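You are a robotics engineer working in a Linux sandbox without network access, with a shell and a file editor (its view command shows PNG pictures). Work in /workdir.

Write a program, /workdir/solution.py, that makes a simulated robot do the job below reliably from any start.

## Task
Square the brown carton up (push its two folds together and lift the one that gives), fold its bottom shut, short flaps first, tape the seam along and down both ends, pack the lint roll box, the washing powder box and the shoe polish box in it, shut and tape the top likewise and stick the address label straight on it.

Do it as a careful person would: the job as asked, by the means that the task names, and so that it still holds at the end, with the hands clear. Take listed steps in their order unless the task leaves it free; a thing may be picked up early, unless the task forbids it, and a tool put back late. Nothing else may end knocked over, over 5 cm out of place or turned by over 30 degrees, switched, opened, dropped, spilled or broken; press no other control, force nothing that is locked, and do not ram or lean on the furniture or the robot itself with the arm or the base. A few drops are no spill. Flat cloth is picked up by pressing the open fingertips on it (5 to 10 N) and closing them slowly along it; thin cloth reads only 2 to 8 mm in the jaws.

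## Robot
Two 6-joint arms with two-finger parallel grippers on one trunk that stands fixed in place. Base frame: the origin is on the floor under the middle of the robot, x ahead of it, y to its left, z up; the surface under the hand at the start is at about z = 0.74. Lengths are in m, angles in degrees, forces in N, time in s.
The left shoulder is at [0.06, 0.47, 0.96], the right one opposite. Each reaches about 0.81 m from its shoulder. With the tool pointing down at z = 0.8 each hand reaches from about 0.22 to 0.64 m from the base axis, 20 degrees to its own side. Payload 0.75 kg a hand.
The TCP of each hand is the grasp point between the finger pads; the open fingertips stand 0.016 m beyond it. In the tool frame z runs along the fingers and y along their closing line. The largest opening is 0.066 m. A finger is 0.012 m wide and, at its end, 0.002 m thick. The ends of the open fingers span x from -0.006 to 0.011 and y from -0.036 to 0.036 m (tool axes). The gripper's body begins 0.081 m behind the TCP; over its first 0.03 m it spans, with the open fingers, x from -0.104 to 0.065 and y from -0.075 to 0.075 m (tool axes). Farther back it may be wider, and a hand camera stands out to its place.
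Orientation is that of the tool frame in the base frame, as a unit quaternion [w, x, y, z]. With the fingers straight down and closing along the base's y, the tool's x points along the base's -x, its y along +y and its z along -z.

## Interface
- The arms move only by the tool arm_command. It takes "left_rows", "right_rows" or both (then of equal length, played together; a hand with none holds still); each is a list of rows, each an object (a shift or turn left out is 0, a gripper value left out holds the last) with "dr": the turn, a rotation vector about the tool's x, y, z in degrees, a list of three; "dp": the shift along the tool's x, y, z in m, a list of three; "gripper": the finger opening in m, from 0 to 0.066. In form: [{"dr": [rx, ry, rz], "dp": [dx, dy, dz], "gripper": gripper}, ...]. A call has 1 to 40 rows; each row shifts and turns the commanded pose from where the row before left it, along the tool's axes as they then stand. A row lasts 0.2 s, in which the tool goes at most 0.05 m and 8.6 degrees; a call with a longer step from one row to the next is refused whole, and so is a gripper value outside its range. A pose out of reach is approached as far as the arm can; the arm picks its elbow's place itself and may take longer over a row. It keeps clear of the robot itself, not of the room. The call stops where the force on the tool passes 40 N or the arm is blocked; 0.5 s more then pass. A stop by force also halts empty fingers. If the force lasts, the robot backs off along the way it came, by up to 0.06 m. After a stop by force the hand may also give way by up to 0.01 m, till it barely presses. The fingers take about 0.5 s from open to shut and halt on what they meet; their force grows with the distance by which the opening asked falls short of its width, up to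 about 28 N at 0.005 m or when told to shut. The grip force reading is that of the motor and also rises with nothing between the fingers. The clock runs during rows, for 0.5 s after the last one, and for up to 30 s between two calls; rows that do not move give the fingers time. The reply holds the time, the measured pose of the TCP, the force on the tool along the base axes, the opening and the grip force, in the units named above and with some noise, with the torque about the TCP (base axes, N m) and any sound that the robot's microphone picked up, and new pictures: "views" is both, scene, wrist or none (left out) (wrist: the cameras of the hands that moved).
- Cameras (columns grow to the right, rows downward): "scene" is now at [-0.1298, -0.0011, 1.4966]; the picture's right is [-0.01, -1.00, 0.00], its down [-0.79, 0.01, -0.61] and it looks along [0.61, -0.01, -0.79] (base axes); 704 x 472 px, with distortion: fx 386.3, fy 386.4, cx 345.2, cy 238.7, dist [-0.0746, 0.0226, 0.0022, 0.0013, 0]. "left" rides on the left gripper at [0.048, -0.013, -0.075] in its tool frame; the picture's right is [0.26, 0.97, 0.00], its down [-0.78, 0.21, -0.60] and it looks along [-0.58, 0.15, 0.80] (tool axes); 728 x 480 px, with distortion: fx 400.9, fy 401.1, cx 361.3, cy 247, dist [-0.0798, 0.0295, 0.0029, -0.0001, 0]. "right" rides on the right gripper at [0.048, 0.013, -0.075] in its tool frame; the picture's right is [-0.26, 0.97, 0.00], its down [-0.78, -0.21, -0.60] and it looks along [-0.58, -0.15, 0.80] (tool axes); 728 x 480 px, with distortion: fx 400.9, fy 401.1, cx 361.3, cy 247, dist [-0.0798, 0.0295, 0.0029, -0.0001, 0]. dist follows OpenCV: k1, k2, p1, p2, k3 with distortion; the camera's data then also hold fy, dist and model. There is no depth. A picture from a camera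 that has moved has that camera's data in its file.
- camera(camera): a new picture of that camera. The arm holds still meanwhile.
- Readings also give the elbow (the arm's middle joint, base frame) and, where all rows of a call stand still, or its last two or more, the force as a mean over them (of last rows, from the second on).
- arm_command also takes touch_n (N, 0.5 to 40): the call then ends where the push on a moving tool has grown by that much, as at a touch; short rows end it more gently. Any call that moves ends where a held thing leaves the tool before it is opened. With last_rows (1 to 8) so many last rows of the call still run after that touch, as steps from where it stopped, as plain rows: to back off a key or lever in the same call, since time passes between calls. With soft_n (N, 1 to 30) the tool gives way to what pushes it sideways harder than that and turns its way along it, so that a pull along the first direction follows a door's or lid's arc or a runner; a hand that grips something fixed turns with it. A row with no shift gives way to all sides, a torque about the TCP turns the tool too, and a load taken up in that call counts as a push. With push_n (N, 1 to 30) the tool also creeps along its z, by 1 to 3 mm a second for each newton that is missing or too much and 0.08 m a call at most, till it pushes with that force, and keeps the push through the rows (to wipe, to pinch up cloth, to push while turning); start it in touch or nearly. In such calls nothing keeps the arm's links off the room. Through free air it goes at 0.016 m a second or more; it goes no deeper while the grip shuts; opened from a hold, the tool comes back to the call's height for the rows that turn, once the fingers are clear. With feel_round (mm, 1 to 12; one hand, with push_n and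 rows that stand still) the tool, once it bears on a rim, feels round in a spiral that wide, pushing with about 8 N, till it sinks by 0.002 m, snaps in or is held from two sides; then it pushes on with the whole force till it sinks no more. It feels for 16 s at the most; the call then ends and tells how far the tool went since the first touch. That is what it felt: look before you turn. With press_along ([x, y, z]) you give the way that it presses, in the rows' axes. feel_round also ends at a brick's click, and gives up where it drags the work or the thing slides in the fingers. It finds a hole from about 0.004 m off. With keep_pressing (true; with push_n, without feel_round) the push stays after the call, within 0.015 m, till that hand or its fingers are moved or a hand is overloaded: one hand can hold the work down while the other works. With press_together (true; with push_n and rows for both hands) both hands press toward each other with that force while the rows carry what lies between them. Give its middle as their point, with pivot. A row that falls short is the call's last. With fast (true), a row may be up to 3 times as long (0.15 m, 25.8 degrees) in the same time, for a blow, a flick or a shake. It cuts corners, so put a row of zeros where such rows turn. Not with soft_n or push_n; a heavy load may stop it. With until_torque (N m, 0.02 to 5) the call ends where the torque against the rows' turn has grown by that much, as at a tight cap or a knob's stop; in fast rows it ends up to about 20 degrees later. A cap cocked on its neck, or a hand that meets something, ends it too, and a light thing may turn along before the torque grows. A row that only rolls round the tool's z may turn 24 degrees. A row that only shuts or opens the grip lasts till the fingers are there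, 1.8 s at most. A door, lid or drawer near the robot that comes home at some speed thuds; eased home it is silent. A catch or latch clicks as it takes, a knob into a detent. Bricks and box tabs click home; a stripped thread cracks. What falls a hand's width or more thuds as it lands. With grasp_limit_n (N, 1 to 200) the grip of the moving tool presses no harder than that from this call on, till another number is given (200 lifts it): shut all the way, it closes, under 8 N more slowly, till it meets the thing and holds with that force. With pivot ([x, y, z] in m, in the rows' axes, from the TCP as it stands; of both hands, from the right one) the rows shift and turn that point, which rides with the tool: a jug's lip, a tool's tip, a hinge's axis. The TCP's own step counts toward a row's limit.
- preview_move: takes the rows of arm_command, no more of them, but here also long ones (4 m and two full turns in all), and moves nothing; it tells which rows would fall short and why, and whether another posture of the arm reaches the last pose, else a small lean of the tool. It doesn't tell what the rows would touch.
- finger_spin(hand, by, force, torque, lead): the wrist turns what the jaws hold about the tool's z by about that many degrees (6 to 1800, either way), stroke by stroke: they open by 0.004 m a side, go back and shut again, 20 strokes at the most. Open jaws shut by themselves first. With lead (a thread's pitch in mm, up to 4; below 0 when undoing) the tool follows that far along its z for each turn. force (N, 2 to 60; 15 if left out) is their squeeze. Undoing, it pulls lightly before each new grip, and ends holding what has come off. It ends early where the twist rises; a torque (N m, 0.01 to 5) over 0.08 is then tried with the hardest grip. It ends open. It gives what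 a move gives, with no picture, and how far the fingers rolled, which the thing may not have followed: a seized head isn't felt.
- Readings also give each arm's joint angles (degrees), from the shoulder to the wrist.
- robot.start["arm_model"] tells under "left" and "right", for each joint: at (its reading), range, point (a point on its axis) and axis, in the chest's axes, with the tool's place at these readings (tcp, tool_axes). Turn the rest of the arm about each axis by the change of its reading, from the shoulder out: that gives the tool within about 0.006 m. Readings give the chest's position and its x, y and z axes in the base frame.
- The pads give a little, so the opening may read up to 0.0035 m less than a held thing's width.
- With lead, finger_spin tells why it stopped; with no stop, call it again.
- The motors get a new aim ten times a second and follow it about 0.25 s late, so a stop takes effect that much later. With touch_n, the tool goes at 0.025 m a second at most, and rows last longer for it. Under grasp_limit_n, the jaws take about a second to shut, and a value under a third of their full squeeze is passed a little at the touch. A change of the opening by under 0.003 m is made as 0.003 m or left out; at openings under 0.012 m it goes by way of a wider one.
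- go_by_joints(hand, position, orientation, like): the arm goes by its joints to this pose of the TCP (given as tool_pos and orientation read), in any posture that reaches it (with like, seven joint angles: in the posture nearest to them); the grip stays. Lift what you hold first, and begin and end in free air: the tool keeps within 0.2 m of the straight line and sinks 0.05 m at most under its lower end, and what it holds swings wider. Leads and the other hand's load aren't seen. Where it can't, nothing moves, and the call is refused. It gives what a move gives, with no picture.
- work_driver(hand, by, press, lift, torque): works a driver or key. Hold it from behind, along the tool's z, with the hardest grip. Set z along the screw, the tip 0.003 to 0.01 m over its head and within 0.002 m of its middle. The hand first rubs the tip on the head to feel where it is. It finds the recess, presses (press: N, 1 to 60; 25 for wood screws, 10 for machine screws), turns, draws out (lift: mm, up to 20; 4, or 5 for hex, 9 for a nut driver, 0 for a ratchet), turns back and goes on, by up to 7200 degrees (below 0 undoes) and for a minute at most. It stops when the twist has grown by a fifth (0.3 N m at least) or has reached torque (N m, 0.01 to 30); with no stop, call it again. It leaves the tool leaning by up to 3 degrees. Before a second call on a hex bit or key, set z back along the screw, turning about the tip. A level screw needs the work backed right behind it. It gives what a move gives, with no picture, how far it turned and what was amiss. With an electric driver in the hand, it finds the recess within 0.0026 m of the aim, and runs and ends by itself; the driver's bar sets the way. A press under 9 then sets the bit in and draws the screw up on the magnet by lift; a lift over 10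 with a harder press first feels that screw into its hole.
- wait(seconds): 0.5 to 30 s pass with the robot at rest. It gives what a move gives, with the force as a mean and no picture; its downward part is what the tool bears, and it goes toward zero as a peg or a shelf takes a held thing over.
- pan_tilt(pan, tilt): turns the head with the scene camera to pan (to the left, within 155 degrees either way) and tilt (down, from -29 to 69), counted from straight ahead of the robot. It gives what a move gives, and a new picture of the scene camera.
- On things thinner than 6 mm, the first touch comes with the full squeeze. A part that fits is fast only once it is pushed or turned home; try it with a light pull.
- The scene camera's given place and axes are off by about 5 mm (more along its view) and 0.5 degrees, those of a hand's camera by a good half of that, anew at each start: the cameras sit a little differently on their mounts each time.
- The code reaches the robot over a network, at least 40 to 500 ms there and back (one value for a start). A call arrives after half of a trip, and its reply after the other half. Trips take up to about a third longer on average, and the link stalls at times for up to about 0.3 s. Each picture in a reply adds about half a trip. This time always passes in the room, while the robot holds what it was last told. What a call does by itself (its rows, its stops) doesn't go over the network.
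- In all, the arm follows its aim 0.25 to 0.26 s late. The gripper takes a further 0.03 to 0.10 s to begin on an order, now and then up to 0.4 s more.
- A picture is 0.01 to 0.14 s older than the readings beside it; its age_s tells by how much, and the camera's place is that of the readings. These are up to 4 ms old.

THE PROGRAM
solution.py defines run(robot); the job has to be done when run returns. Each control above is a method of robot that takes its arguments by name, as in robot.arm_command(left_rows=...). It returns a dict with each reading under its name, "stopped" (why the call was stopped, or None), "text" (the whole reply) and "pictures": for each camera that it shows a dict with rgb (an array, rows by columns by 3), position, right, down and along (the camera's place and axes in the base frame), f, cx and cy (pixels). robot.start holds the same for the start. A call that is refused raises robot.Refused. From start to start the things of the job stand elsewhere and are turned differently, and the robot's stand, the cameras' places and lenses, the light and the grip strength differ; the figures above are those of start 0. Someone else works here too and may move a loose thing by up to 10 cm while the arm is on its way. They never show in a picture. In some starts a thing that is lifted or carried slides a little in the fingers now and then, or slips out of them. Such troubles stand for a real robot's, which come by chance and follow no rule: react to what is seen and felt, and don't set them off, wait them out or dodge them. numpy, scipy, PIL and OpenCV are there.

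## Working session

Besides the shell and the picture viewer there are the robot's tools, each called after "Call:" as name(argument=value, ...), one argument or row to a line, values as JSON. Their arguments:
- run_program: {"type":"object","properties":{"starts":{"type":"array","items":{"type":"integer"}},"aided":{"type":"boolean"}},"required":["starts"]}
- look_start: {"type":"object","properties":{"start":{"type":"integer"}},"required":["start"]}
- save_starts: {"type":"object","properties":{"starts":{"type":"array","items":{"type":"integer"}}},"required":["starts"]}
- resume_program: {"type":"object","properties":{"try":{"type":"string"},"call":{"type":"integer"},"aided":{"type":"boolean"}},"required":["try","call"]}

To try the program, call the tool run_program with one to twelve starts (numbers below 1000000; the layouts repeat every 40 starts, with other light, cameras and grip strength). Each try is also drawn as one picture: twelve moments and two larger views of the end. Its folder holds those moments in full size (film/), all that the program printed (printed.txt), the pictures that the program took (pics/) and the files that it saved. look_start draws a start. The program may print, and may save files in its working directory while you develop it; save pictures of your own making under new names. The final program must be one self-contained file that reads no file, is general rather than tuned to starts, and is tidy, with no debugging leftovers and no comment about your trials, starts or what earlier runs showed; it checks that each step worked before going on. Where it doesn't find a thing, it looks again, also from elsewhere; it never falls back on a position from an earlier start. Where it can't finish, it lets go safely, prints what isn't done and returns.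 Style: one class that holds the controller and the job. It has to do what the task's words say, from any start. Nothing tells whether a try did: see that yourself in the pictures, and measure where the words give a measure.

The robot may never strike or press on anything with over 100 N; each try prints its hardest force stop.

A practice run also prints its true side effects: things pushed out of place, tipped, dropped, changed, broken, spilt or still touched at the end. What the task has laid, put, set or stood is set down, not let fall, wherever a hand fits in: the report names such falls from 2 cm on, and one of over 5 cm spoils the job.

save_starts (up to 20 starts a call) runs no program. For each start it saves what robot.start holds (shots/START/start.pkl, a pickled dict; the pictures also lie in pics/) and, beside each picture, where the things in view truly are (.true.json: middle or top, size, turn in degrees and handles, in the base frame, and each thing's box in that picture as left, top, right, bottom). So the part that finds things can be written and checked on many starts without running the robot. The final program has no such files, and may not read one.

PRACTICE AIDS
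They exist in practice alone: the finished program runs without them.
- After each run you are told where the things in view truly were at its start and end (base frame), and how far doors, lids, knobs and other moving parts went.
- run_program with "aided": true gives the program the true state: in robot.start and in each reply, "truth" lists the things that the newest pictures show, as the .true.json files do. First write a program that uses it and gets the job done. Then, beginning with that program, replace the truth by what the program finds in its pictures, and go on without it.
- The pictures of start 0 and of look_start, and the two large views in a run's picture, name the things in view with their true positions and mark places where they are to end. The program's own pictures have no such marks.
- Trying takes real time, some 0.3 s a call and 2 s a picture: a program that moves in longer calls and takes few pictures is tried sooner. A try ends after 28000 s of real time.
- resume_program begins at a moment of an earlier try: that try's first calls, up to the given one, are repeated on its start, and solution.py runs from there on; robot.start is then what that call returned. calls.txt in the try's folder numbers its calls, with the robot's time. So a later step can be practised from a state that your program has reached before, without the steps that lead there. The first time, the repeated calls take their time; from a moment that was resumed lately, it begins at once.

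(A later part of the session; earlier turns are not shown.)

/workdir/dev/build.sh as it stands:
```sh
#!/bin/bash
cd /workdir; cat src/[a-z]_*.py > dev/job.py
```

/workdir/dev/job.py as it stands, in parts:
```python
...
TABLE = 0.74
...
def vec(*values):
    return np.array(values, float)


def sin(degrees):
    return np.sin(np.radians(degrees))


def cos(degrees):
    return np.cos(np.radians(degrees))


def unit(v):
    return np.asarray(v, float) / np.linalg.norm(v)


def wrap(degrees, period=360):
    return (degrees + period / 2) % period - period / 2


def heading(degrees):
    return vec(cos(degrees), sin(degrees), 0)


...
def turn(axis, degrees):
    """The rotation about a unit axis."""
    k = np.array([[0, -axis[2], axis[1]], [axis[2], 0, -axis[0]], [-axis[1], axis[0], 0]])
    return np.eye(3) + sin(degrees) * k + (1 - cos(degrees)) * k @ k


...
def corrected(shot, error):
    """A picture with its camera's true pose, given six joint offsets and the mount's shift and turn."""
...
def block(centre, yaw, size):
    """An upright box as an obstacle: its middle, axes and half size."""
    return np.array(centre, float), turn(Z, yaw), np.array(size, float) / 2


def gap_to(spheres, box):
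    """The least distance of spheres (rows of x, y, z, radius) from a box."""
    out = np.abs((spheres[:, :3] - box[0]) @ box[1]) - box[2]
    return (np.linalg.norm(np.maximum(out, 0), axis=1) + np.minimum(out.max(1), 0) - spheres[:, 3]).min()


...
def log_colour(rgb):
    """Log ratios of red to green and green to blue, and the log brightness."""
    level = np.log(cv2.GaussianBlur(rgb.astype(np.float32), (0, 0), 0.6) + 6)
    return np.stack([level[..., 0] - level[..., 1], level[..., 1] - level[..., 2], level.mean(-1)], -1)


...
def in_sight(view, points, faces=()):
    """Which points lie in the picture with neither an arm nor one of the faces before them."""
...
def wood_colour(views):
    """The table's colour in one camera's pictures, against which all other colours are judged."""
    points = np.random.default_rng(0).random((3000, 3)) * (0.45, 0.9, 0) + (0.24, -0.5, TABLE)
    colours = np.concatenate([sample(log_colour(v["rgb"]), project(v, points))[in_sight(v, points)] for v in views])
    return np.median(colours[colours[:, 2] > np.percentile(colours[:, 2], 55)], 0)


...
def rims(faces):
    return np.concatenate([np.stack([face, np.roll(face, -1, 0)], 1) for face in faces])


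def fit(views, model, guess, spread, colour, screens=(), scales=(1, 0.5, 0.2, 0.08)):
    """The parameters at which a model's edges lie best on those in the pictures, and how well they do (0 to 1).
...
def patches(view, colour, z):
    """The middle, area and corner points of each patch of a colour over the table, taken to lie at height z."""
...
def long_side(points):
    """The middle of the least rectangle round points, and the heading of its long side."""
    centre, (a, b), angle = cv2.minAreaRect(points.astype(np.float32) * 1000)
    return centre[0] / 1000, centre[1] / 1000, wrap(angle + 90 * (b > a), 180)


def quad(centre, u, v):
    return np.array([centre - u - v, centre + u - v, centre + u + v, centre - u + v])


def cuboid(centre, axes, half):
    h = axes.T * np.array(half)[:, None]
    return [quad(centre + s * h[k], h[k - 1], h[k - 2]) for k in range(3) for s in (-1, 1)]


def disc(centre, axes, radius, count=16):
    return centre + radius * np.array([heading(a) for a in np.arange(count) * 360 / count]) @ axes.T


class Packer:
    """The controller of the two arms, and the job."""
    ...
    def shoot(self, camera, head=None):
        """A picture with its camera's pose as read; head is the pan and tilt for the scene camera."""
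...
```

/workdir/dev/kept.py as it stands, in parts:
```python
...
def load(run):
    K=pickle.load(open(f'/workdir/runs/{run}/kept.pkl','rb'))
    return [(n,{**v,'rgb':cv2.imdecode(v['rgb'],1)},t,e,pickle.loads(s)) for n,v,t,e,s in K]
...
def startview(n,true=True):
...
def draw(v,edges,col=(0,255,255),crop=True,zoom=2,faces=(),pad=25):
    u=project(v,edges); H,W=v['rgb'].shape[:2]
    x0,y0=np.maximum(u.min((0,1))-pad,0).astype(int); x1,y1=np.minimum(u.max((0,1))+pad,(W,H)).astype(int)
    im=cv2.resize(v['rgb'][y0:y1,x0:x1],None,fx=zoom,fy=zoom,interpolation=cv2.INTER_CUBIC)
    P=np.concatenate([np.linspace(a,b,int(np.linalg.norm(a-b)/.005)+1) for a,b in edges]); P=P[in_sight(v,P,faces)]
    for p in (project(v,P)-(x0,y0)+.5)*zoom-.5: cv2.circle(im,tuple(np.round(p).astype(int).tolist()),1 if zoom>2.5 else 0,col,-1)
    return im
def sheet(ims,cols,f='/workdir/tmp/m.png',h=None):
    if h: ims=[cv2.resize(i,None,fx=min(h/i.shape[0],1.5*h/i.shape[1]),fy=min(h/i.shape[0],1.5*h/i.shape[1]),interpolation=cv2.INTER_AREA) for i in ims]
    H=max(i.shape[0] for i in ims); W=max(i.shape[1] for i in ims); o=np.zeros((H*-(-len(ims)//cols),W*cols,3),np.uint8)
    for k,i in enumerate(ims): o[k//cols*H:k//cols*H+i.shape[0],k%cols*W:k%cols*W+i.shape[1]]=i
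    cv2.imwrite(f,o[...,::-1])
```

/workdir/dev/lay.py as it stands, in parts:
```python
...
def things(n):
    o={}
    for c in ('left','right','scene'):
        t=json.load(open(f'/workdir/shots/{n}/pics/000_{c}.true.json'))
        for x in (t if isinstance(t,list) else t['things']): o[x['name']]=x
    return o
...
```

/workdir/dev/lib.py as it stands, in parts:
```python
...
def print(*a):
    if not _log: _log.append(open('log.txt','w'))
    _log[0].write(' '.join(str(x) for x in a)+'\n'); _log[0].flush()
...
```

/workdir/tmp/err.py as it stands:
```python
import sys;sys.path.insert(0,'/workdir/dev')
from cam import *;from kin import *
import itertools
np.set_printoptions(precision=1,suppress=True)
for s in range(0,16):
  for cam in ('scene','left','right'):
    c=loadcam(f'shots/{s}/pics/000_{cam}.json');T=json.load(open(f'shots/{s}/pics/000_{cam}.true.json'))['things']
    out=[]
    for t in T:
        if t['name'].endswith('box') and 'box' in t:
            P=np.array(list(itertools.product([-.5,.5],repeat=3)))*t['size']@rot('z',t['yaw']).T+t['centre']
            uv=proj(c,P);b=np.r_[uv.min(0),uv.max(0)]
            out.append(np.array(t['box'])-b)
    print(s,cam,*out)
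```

View /workdir/tmp/m.png

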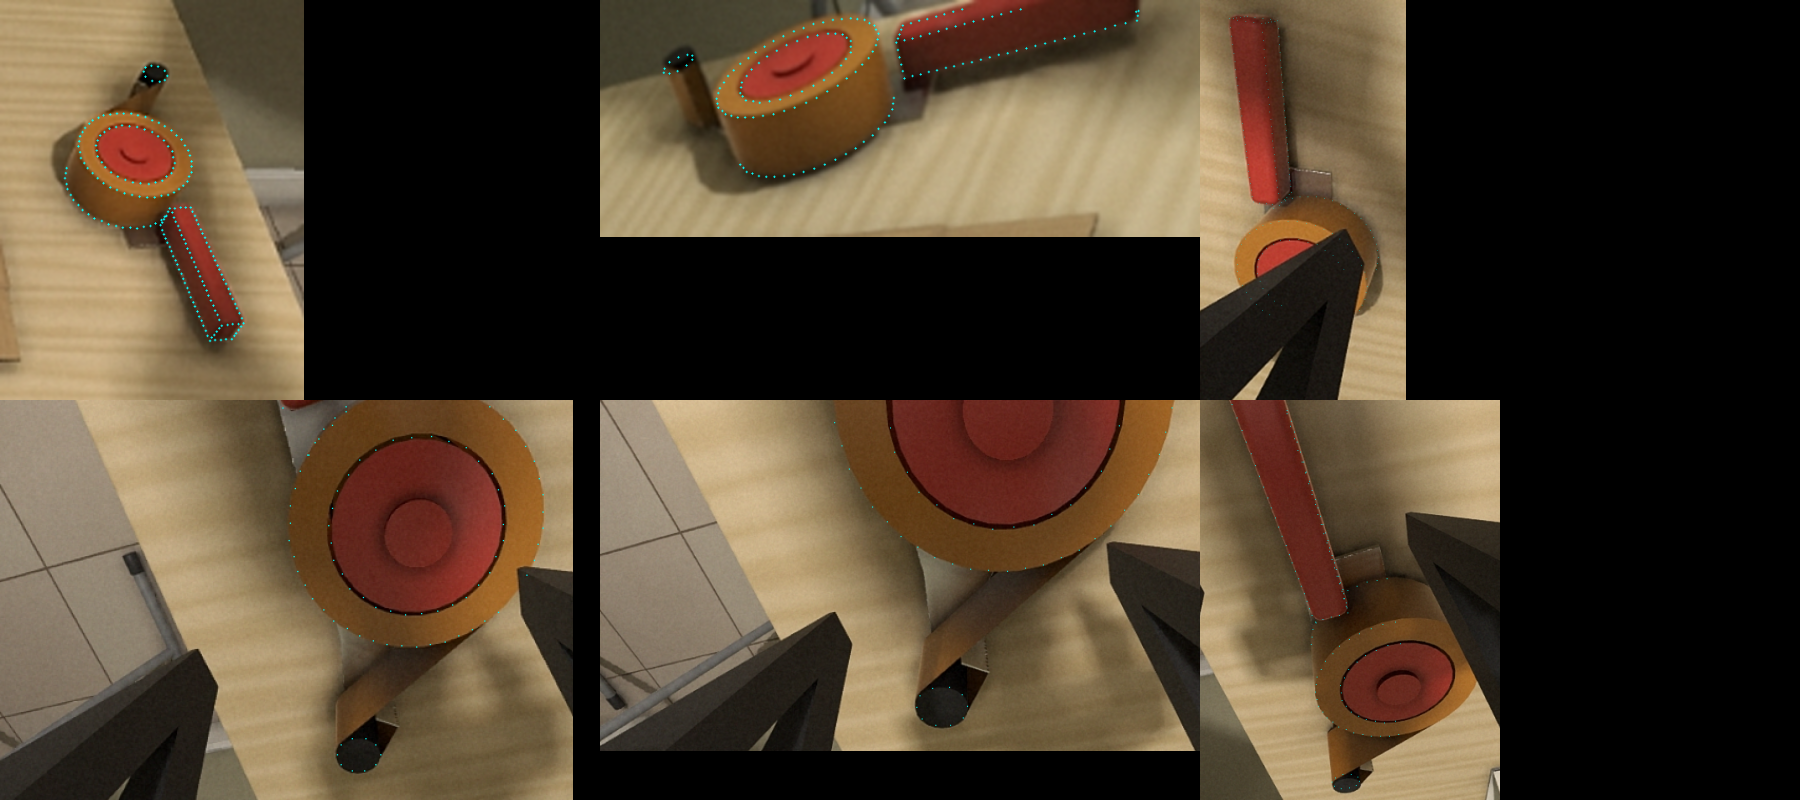

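```bash
cd /workdir; cat > src/c_things.py <<'E'


# The things: sizes in m. The gun's axes are x toward its nose, y to the side that trails, z toward its hub.
GOODS = {"lint roll box": ("green", vec(0.105, 0.047, 0.047)), "washing powder box": ("blue", vec(0.085, 0.052, 0.04)),
         "shoe polish box": ("red", vec(0.08, 0.045, 0.036))}
LONG, SHORT, WALL, FLAP = 0.1135, 0.0785, 0.051, 0.075
LABEL, LABEL_HEIGHT = vec(0.114, 0.076), 0.075
ROLL, ROLLER, HANDLE = vec(0.0325, 0.01, 0.001), vec(0.141, -0.051, 0.001), vec(-0.091, -0.017, 0.002)


def box_model(size):
    def model(p):
        faces = cuboid(vec(p[0], p[1], TABLE + size[2] / 2), turn(Z, p[2]), size / 2)
        return faces, rims(faces)
    return model


def flat_model(p):
    """The flat carton from above: p is its middle and the heading toward its left fold."""
    along, across, centre = heading(p[2]), heading(p[2] - 90), vec(p[0], p[1], TABLE + 0.011)
    faces = [quad(centre + along * s + across * t, along * length, across * width)
             for s, length in ((0.111, 0.075), (-0.075, 0.111)) for t, width in ((-0.088, 0.037), (0, 0.051), (0.088, 0.037))]
    return faces, rims(faces)


def label_model(p):
    """The label on its feeder: p is its middle and the heading from its free end to its other."""
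    face = quad(vec(p[0], p[1], TABLE + LABEL_HEIGHT), heading(p[2]) * LABEL[0] / 2, heading(p[2] + 90) * LABEL[1] / 2)
    return [face], rims([face])


def gun_shape(origin, axes):
    top, bottom = disc(ROLL + 0.0235 * Z, np.eye(3), 0.053), disc(ROLL - 0.0235 * Z, np.eye(3), 0.053)
    handle = cuboid(HANDLE, np.eye(3), (0.063, 0.0105, 0.013))
    tape = [np.array([a - 0.0235 * Z, b - 0.0235 * Z, b + 0.0235 * Z, a + 0.0235 * Z])
            for a, b in ((vec(0.076, 0.04, 0.001), vec(0.124, -0.059, 0.001)),
                         (vec(0.124, -0.059, 0.001), ROLLER + vec(0.008, -0.012, 0)))]
    faces = [top, bottom] + handle + tape + [np.array([top[i - 1], top[i], bottom[i], bottom[i - 1]]) for i in range(16)]
    edges = np.r_[rims([top, bottom, disc(ROLL + 0.0235 * Z, np.eye(3), 0.037)] + handle),
                  [face[pair] for face in tape for pair in ([0, 1], [2, 3])]]
    return [origin + face @ axes.T for face in faces], origin + edges @ axes.T


def gun_model(p):
    return gun_shape(vec(p[0], p[1], TABLE + 0.029), turn(Z, p[2]))


def carton_faces(centre, along, across, up, upper, lower):
    """The walls and flaps. Flap angles go by side: ahead along, back along, ahead across, back across."""
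    faces = []
    for k, (out, edge, hinge) in enumerate(((along * LONG, across * SHORT, WALL - 0.003),
                                            (-along * LONG, across * SHORT, WALL - 0.003),
                                            (across * SHORT, along * LONG, WALL), (-across * SHORT, along * LONG, WALL))):
        inward = unit(np.cross(up, edge))
        inward *= -np.sign(inward @ out)
        faces.append(quad(centre + out, edge, up * hinge))
        for way, angle in ((up, upper[k]), (-up, lower[k])):
            flap = (way * cos(angle) + inward * sin(angle)) * (FLAP + 0.003 * sin(angle)**2) / 2
            faces.append(quad(centre + out + way * hinge + flap, edge * (0.96 if k < 2 else 0.995), flap))
    return faces
E
cat > src/e_look.py <<'E'

    # Looking

    def look(self, camera="scene", head=(0, 55)):
        view = corrected(self.shoot(camera, head if camera == "scene" else None), self.error[camera])
        view["colour"] = log_colour(view["rgb"]) - self.wood[camera]
        return view

    def find_flat(self, view):
        for centre, area, points in patches(view, "card", TABLE + 0.01)[:1]:
            if area > 0.04:
                grid = [(centre[0] + dx, centre[1] + dy, yaw) for dx, dy in ((0, 0), (-0.03, 0)) for yaw in (70, 90, 110)]
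                x, y, yaw = long_side(points)
                fits = [fit([view], flat_model, guess, (0.03, 0.03, 12), "card") for guess in [(x, y, yaw % 180)] + grid]
                place, quality = max(fits, key=lambda found: found[1])
                if quality > 0.2:
                    return place
        return None

    def find_box(self, view, name):
        """A box on the table: its middle and the heading of its long side."""
        (colour, size), fits = GOODS[name], []
        for centre, area, _ in patches(view, colour, TABLE + size[2] / 2):
            near_gun = "gun" in self.things and gap_to(np.array([[*centre, TABLE + 0.03, 0]]), self.gun_block()) < 0.004
            if 0.0015 < area < 0.014 and not near_gun:
                rough = [fit([view], box_model(size), (*centre, yaw), (0.012, 0.012, 18), colour, scales=(1, 0.4))
                         for yaw in range(0, 180, 30)]
                fits.append(fit([view], box_model(size), max(rough, key=lambda found: found[1])[0], (0.005, 0.005, 8), colour))
        place, quality = max(fits, key=lambda found: found[1], default=(None, 0))
        return place if quality > 0.2 else None

    def find_label(self, view):
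        fits = []
        for _, area, points in patches(view, "white", TABLE + LABEL_HEIGHT):
            if 0.003 < area < 0.013:
                x, y, yaw = long_side(points)
                fits += [fit([view], label_model, (x, y, guess), (0.015, 0.015, 15), "white") for guess in (yaw, -25, 0, 25)]
        place, quality = max(fits, key=lambda found: found[1], default=(None, 0))
        return place if quality > 0.35 else None

    def find_gun(self, view):
        fits = []
        for _, area, points in patches(view, "orange", TABLE + 0.04)[:2]:
            for centre, _, _ in patches(view, "red", TABLE + 0.053):
                if area > 0.002 and np.linalg.norm(points - centre, axis=1).min() < 0.05:
                    fits += [fit([view], gun_model, (*(centre - (turn(Z, yaw) @ ROLL)[:2]), yaw), (0.01, 0.01, 10), "gun",
                                 scales=(1, 0.4)) for yaw in range(-45, 61, 15)]
        if not fits:
            return None
        place, quality = fit([view], gun_model, max(fits, key=lambda found: found[1])[0], (0.005, 0.005, 4), "gun")
        return place if quality > 0.2 else None

    def gun_block(self):
        x, y, yaw = self.things["gun"]
        return block(vec(x, y, TABLE + 0.029) + turn(Z, yaw) @ vec(-0.045, -0.008, 0), yaw, (0.22, 0.06, 0.058))
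E
dev/build.sh; cat > dev/t40.py <<'E'
from kept import *
import time
bad=[]; E={}
t0=time.time()
for n in range(40):
    v,T=startview(n); v['colour']=log_colour(v['rgb'])-wood_colour([v])
    class R: start=pickle.load(open(f'/workdir/shots/{n}/start.pkl','rb'))
    k=Packer(R)
    def chk(name,p,true,model,per=360):
        F,Ed=model(true); vis=in_sight(v,np.concatenate([f for f in F])).mean()
        e=None if p is None else vec((p[0]-true[0])*1000,(p[1]-true[1])*1000,wrap(p[2]-true[2],per))
        if e is None or np.abs(e).max()>6:
            print(n,name,e,'vis %.1f'%vis,end='; ')
            if vis>.7: bad.append(draw(v,model(true if p is None else p)[1],zoom=3))
        else: E.setdefault(name,[]).append(e)
    t=T['brown carton inside']; c=vec(*t['top'][:2],0)+turn(Z,t['yaw'])@vec(.075,.045,0); chk('flat',k.find_flat(v),(c[0],c[1],t['yaw']+180),flat_model)
    if 'red tape gun' in T:
        t=T['red tape gun']; p=k.find_gun(v); chk('gun',p,(*t['centre'][:2],t['yaw']),gun_model)
        if p is not None: k.things['gun']=p
    for b in GOODS:
        t=T[b]; chk(b[:4],k.find_box(v,b),(*t['centre'][:2],t['yaw']+90),box_model(GOODS[b][1]),180)
    t=T['address label']; chk('label',k.find_label(v),(*t['centre'][:2],t['yaw']+90),label_model)
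print(time.time()-t0)
for k,e in E.items(): print(k,len(e),np.mean(e,0),np.std(e,0))
if bad: sheet(bad[:18],6,h=190)
E
python3 dev/t40.py
```

```text
1 gun [ 2.6519  6.2943 -0.827 ] vis 1.0; 1 lint [6.3637 3.6723 1.091 ] vis 1.0; 1 wash [6.5348 1.0342 2.5621] vis 0.9; 1 shoe [ 3.8688 -0.9946 -7.2049] vis 0.4; 2 flat None vis 1.0; 4 flat None vis 1.0; 6 gun [ 6.0087  1.7086 -0.2827] vis 1.0; 7 flat None vis 1.0; 10 flat None vis 1.0; 10 gun [10.658   0.1146  0.624 ] vis 1.0; 12 flat None vis 1.0; 13 flat None vis 1.0; 16 gun [ 6.4677  4.6059 -0.5296] vis 1.0; 16 shoe [ 0.5251  4.9513 46.9044] vis 1.0; 17 flat None vis 1.0; 17 gun [9.2126 0.0429 0.6742] vis 1.0; 18 flat None vis 1.0; 18 gun [ 7.1395 -1.7266  0.4817] vis 1.0; 19 flat None vis 1.0; 19 gun [ 1.8309  6.1198 -1.312 ] vis 1.0; 19 lint [6.1836 1.431  0.3169] vis 1.0; 21 flat None vis 1.0; 21 gun [ 9.7127 -0.8336  1.3596] vis 1.0; 21 label [ 152.1278 -389.9127    0.0532] vis 1.0; 22 shoe [  3.2596  -9.4795 -10.1398] vis 0.4; 23 lint [ 6.9727  2.4423 -1.466 ] vis 1.0; 23 wash [ 7.3708 -0.5767 -2.5828] vis 0.9; 24 flat None vis 1.0; 25 wash [ 8.9584 -0.8689 -1.9549] vis 0.1; 26 flat None vis 1.0; 27 gun [ 7.9194 -2.9647  1.1808] vis 1.0; 28 flat None vis 1.0; 29 gun [ 7.4692 -0.0243  0.0226] vis 1.0; 29 shoe [  8.6408 -14.8869 -29.0717] vis 0.2; 30 gun [ 8.2201 -1.8338  0.7161] vis 1.0; 32 flat [-2.2231  6.439  -0.383 ] vis 1.0; 32 gun [-14.2924  15.8637  -4.4983] vis 1.0; 32 lint [12.5179 -0.0206 -0.9452] vis 1.0; 33 flat None vis 1.0; 34 flat None vis 1.0; 35 flat None vis 1.0; 35 lint [ 6.191   3.4992 -0.2495] vis 1.0; 35 shoe [4.5022 4.373  6.6694] vis 0.8; 37 flat None vis 1.0; 38 flat None vis 1.0; 39 flat None vis 1.0; 60.88370060920715
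flat 20 [-1.1426  0.7465  0.2576] [2.0144 2.0143 0.6245]
gun 20 [ 2.2183  1.8091 -0.5797] [2.802  1.8753 0.6501]
lint 35 [ 2.4745  1.6844 -0.1618] [1.2406 0.7474 0.8661]
wash 37 [ 3.1175  0.8536 -0.721 ] [1.4661 1.3485 2.3156]
shoe 35 [ 2.5869  0.3915 -0.2231] [1.6897 0.9523 2.2031]
label 39 [ 1.3556  1.6804 -0.1468] [1.4921 1.0333 0.9576]
```

```bash
cd /workdir; ls; ls src dev; cat src/a_head.py
```

```text
dev
pics
runs
shots
solution.py
src
start0
tmp
dev:
__pycache__
ba.py
base0.py
build.sh
cam.py
err.py
fit.py
fric.py
har.py
hgrid.py
job.py
kept.py
kin.py
lay.py
lib.py
mont.py
pick.py
show.sh
show2.sh
t40.py
topview.py

src:
a_head.py
b_see.py
c_things.py
d_ctrl.py
e_look.py
"""Erects, packs, tapes and labels a carton with two soft six-joint arms and three cameras."""
import itertools

import cv2
import numpy as np
from scipy import optimize, sparse
import scipy.sparse.linalg
from scipy.spatial.transform import Rotation

X, Y, Z = np.eye(3)
NONE = np.zeros(3)
HANDS = ("left", "right")
SIDE = {"left": -1, "right": 1}
OTHER = {"left": "right", "right": "left"}
TABLE = 0.74

# The joints: range, stiffness (N m a degree), lag by friction (degrees) and sag under the arm's weight (degrees a N m).
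LIMITS = np.array([[-175, 175], [-104, 70], [2, 178], [-175, 175], [-105, 126], [-175, 175]], float)
STIFFNESS = np.array([1.25, 4.6, 4.0, 1.0, 1.6, 0.2])
FRICTION = np.array([0.15, 0.66, 0.42, 0.18, 0.24, 0.19])
SAG = np.array([0.0, 0.13, 0.115, 0.95, 0.45, 1.0])
UPPER_ARM, FOREARM, WRIST = np.array([0.06, 0.0, 0.3]), 0.3, 0.1998
OPEN = 0.066
TIP = np.array([0.0025, 0.0, 0.015])
REST = np.array([-10.0, -20.0, 105.0, 0.0, 85.0, 0.0])
SURVEY = np.array([[-7, 30, 63, 29, 110, -61], [58, 24, 70, -51, 63, -114], [79, -45, 154, -102, 31, -116],
                   [78, -18, 119, 153, -79, -157], [42, 35, 37, 11, 71, 128], [-40, -40, 145, 75, 90, 70],
                   [-29, -28, 150, -129, -88, 126], [40, -10, 105, 0, 85, 10]], float)


class Failed(Exception):
    """A step of the job could not be done."""


def vec(*values):
    return np.array(values, float)


def sin(degrees):
    return np.sin(np.radians(degrees))


def cos(degrees):
    return np.cos(np.radians(degrees))


def unit(v):
    return np.asarray(v, float) / np.linalg.norm(v)


def wrap(degrees, period=360):
    return (degrees + period / 2) % period - period / 2


def heading(degrees):
    return vec(cos(degrees), sin(degrees), 0)


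def azimuth(v):
    return np.degrees(np.arctan2(v[1], v[0]))


def turn(axis, degrees):
    """The rotation about a unit axis."""
    k = np.array([[0, -axis[2], axis[1]], [axis[2], 0, -axis[0]], [-axis[1], axis[0], 0]])
    return np.eye(3) + sin(degrees) * k + (1 - cos(degrees)) * k @ k


def to_vector(rotation):
    return Rotation.from_matrix(rotation).as_rotvec(degrees=True)


def from_vector(degrees):
    angle = np.linalg.norm(degrees)
    return turn(degrees / angle, angle) if angle > 1e-9 else np.eye(3)


def frame(z, x=None, y=None):
    """Axes with this z, and x or y as near to the given one as can be."""
    z = unit(z)
    x = unit(np.cross(y, z) if x is None else x - z * (x @ z))
    return np.c_[x, np.cross(z, x), z]


def at(point, axes, tool_point=TIP, force=NONE):
    """The waypoint that brings a point of the tool to a place, where it exerts a force."""
    return point - axes @ tool_point, axes, np.r_[force, np.cross(axes @ tool_point, force)]


def shifted(waypoint, shift):
    """The waypoint moved, without its force."""
    return at(waypoint[0] + shift, waypoint[1], NONE)


def between(a, b, share):
    return (a[0] + (b[0] - a[0]) * share, a[1] @ from_vector(to_vector(a[1].T @ b[1]) * share),
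            a[2] + (b[2] - a[2]) * share)


def steps(a, b, step, angle):
    return max(1, int(np.ceil(max(np.linalg.norm(b[0] - a[0]) / step,
                                  np.linalg.norm(to_vector(a[1].T @ b[1])) / angle) - 1e-6)))


def shoulder(hand):
    return vec(0.06, -0.47 * SIDE[hand], 0.96)


def forward(hand, q):
    """The TCP, the tool's axes, the elbow and the wrist at these joint angles."""
    s = SIDE[hand]
    axes = turn(Z, s * q[0]) @ turn(Y, q[1])
    elbow = shoulder(hand) + axes @ UPPER_ARM
    axes = axes @ turn(Y, q[2])
    wrist = elbow + axes[:, 2] * FOREARM
    axes = axes @ turn(Z, s * q[3]) @ turn(Y, q[4]) @ turn(Z, s * q[5])
    return wrist + axes[:, 2] * WRIST, axes, elbow, wrist


def inverse(hand, waypoint):
    """The joint angles for a pose, with the wrist bent either way; none if it is out of reach."""
    s, upper = SIDE[hand], np.linalg.norm(UPPER_ARM)
    w = waypoint[0] - waypoint[1][:, 2] * WRIST - shoulder(hand)
    d = np.linalg.norm(w)
    if not 0.1 < d < upper + FOREARM - 0.008:
        return []
    slope = np.degrees(np.arctan2(np.hypot(w[0], w[1]), w[2]))
    lift = slope - np.degrees(np.arccos((upper**2 + d * d - FOREARM**2) / (2 * upper * d))
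                              + np.arctan2(UPPER_ARM[0], UPPER_ARM[2]))
    pitch = slope + np.degrees(np.arccos((FOREARM**2 + d * d - upper**2) / (2 * FOREARM * d)))
    m = (turn(Z, azimuth(w)) @ turn(Y, pitch)).T @ waypoint[1]
    bend = np.degrees(np.arccos(np.clip(m[2, 2], -1, 1)))
    return [vec(s * azimuth(w), lift, pitch - lift, s * azimuth(k * m[:, 2]), k * bend,
                s * azimuth((-k * m[2, 0], k * m[2, 1]))) for k in (1, -1)]


def nearest(hand, waypoint, like):
    found = [like + wrap(q - like) for q in inverse(hand, waypoint)]
    return min(found, key=lambda q: np.abs(q - like).sum()) if found else None


def margin(q):
    return min((q - LIMITS[:, 0]).min(), (LIMITS[:, 1] - q).min())


def jacobian(hand, q):
    """The TCP's shift and turn for a turn of each joint (radians)."""
    s = SIDE[hand]
    tcp, axes, elbow, wrist = forward(hand, q)
    base = turn(Z, s * q[0])
    fore = base @ turn(Y, q[1] + q[2])
    turns = np.array([s * Z, base[:, 1], base[:, 1], s * fore[:, 2], (fore @ turn(Z, s * q[3]))[:, 1], s * axes[:, 2]])
    places = np.array([shoulder(hand), shoulder(hand), elbow, wrist, wrist, wrist])
    return np.c_[np.cross(turns, tcp - places), turns].T


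def own_weight(hand, q):
    """The torque with which each joint holds the arm up."""
    tcp, axes, elbow, wrist = forward(hand, q)
    torque = np.zeros(6)
    for weight, centre, joints in ((7.8, (shoulder(hand) + elbow) / 2, 2), (8.8, (elbow + wrist) / 2, 3),
                                   (8.3, wrist + axes @ vec(-0.012, 0, 0.085), 6)):
        torque[:joints] += (jacobian(hand, q).T @ np.r_[weight * Z, np.cross(centre - tcp, weight * Z)])[:joints]
    return torque


def project(view, points):
    """The pixels (column, row) of points; those outside the lens's field land far off the picture."""
    local = (np.asarray(points) - view["place"]) @ view["axes"]
    depth = np.maximum(local[..., 2], 1e-3)
    x, y = np.clip(local[..., 0] / depth, -2, 2), np.clip(local[..., 1] / depth, -2, 2)
    k1, k2, p1, p2, k3 = view["dist"]
    r2 = x * x + y * y
    gain = 1 + r2 * (k1 + r2 * (k2 + r2 * k3))
    return np.stack([view["f"] * (x * gain + 2 * p1 * x * y + p2 * (r2 + 2 * x * x)) + view["cx"],
                     view["fy"] * (y * gain + p1 * (r2 + 2 * y * y) + 2 * p2 * x * y) + view["cy"]], -1)


def undistort(view, pixels):
    """The rays through pixels in the camera's axes, with z = 1."""
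    lens = np.array([[view["f"], 0, view["cx"]], [0, view["fy"], view["cy"]], [0, 0, 1.0]])
    flat = cv2.undistortPoints(np.asarray(pixels, float).reshape(-1, 1, 2), lens, np.asarray(view["dist"], float))
    return np.c_[flat.reshape(-1, 2), np.ones(len(flat))]


def on_level(view, pixels, z):
    rays = undistort(view, pixels) @ view["axes"].T
    return view["place"] + rays * ((z - view["place"][2]) / np.minimum(rays[:, 2], -1e-3))[:, None]


def corrected(shot, error):
    """A picture with its camera's true pose, given six joint offsets and the mount's shift and turn."""
    place, axes = shot["place"], shot["axes"]
    if shot["camera"] in HANDS:
        read, true = forward(shot["camera"], shot["q"]), forward(shot["camera"], shot["q"] + error[:6])
        change = true[1] @ read[1].T
        place, axes = true[0] + change @ (place - read[0]), change @ axes
    return {**shot, "place": place + axes @ error[6:9], "axes": axes @ from_vector(error[9:])}


def feature_tracks(shots):
    """Points seen in three pictures or more, each as a list of (picture, ray in its camera's axes)."""
    sift, found = cv2.SIFT_create(1500, contrastThreshold=0.02), []
    for shot in shots:
        zoom = 2 if shot["camera"] == "scene" else 1
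        grey = cv2.resize(cv2.cvtColor(shot["rgb"], cv2.COLOR_RGB2GRAY), None, fx=zoom, fy=zoom,
                          interpolation=cv2.INTER_CUBIC)
        lit = (cv2.blur(grey, (15, 15)) > 0.35 * np.percentile(grey, 85)).astype(np.uint8)
        keys, marks = sift.detectAndCompute(grey, cv2.erode(lit, np.ones((9, 9), np.uint8)))
        pixels = (np.array([k.pt for k in keys] or [(0, 0)]) + 0.5) / zoom - 0.5
        found.append((marks, undistort(shot, pixels), on_level(shot, pixels, TABLE + 0.03)))
    parent = {}

    def root(node):
        while parent.setdefault(node, node) != node:
            node = parent[node]
        return node

    for i, j in itertools.combinations(range(len(shots)), 2):
        if shots[i]["camera"] == shots[j]["camera"] == "scene" or min(len(found[i][1]), len(found[j][1])) < 12:
            continue
        pairs = np.array([(a.queryIdx, a.trainIdx) for a, b in cv2.BFMatcher().knnMatch(found[i][0], found[j][0], 2)
                          if a.distance < 0.75 * b.distance], int).reshape(-1, 2)
        pairs = pairs[np.linalg.norm(found[i][2][pairs[:, 0]] - found[j][2][pairs[:, 1]], axis=1) < 0.25]
        if len(pairs) >= 12:
            good = cv2.findEssentialMat(found[i][1][pairs[:, 0], :2], found[j][1][pairs[:, 1], :2], np.eye(3),
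                                        cv2.RANSAC, 0.999, 0.003)[1]
            if good is not None and np.count_nonzero(good) >= 10:
                for a, b in pairs[good.ravel() > 0]:
                    parent[root((i, a))] = root((j, b))
    groups = {}
    for node in list(parent):
        groups.setdefault(root(node), []).append(node)
    return [[(i, found[i][1][k]) for i, k in group] for group in groups.values()
            if len({i for i, _ in group}) == len(group) >= 3]


def meeting_point(places, directions):
    across = np.eye(3) - directions[:, :, None] * directions[:, None, :] / (directions**2).sum(1)[:, None, None]
    return np.linalg.solve(across.sum(0) + 1e-9 * np.eye(3), np.einsum("nij,nj->i", across, places))


def adjust_bundle(shots):
    """The errors of the arms and camera mounts that make the pictures agree, and each camera's count of good points."""
    cameras, tracks, points = HANDS + ("scene",), [], []
    for track in feature_tracks(shots):
        point = meeting_point(np.array([shots[i]["place"] for i, _ in track]),
                              np.array([shots[i]["axes"] @ ray for i, ray in track]))
        if 0.2 < point[0] < 1.0 and 0.66 < point[2] < 1.05:
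            tracks.append(track)
            points.append(point)
    if len(tracks) < 50:
        raise Failed("the cameras see too little to be calibrated")
    seen_in = np.array([i for track in tracks for i, _ in track])
    which = np.array([n for n, track in enumerate(tracks) for _ in track])
    rays = np.array([ray[:2] for track in tracks for _, ray in track])
    owner = np.array([cameras.index(shot["camera"]) for shot in shots])
    spread = np.outer((1, 1, 2), (0.6, 0.4, 0.4, 2, 2, 1.5, 0.0025, 0.0025, 0.0035, 0.2, 0.2, 0.2))
    prior = np.r_[(0.7 / spread.ravel())**2, np.full(3 * len(points), 10.0)]
    columns = np.repeat(np.c_[owner[seen_in, None] * 12 + np.arange(12), 36 + which[:, None] * 3 + np.arange(3)], 2, 0)
    errors, points = np.zeros((3, 12)), np.array(points)

    def misfit(error, point):
        views = [corrected(shot, error[k]) for shot, k in zip(shots, owner)]
        local = np.einsum("nji,nj->ni", np.array([v["axes"] for v in views])[seen_in],
                          point[which] - np.array([v["place"] for v in views])[seen_in])
        return (local[:, :2] / local[:, 2:] - rays) * 400

    for tolerance in np.maximum(25 * 0.75**np.arange(20), 0.7):
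        miss = misfit(errors, points)
        weight = 1 / np.sqrt(1 + (miss**2).sum(1, keepdims=True) / tolerance**2)
        slopes = [misfit(errors + 1e-5 * e, points) for e in np.eye(12)]
        slopes += [misfit(errors, points + 1e-5 * e) for e in np.eye(3)]
        slopes = np.stack([(s - miss) * weight / 1e-5 for s in slopes], -1)
        system = sparse.csr_matrix((slopes.ravel(), (np.repeat(np.arange(miss.size), 15), columns.ravel())),
                                   shape=(miss.size, len(prior)))
        change = sparse.linalg.spsolve((system.T @ system + sparse.diags(prior)).tocsc(),
                                       system.T @ (miss * weight).ravel()
                                       + prior * np.r_[errors.ravel(), np.zeros(points.size)])
        errors, points = errors - change[:36].reshape(3, 12), points - change[36:].reshape(-1, 3)
    good = np.linalg.norm(misfit(errors, points), axis=1) < 1.2
    return dict(zip(cameras, errors)), np.bincount(owner[seen_in][good], minlength=3)


def block(centre, yaw, size):
    """An upright box as an obstacle: its middle, axes and half size."""
    return np.array(centre, float), turn(Z, yaw), np.array(size, float) / 2


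def gap_to(spheres, box):
    """The least distance of spheres (rows of x, y, z, radius) from a box."""
    out = np.abs((spheres[:, :3] - box[0]) @ box[1]) - box[2]
    return (np.linalg.norm(np.maximum(out, 0), axis=1) + np.minimum(out.max(1), 0) - spheres[:, 3]).min()


def gap_between(a, b):
    return (np.linalg.norm(a[:, None, :3] - b[None, :, :3], axis=2) - a[:, 3:] - b[:, 3]).min()


def hand_spheres(opening):
    """The fingers (first ten rows), rail, cameras and wrist as spheres in the tool's axes."""
    finger = ((0.0025, 0.001, 0.010, 0.005), (0.002, 0.002, -0.004, 0.009), (0, 0.004, -0.02, 0.014),
              (0, 0.006, -0.04, 0.02), (0, 0.008, -0.062, 0.025))
    return np.array([(x, s * (opening / 2 + y), z, r) for x, y, z, r in finger for s in (-1, 1)]
                    + [(x, y, -0.097, 0.017) for x in (-0.012, 0.012) for y in np.linspace(-0.06, 0.06, 5)]
                    + [(0.046, -0.01, -0.094, 0.018), (0.046, 0.01, -0.094, 0.018), (-0.055, 0, -0.12, 0.028),
                       (-0.086, 0, -0.118, 0.028), (0, 0, -0.135, 0.04), (0, 0, -0.17, 0.035), (0, 0, -0.2, 0.04)])


def placed(spheres, pose):
    return np.c_[pose[0] + spheres[:, :3] @ pose[1].T, spheres[:, 3]]


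def rod(a, b, radius, count):
    return np.c_[np.linspace(a, b, count), np.full(count, radius)]
```

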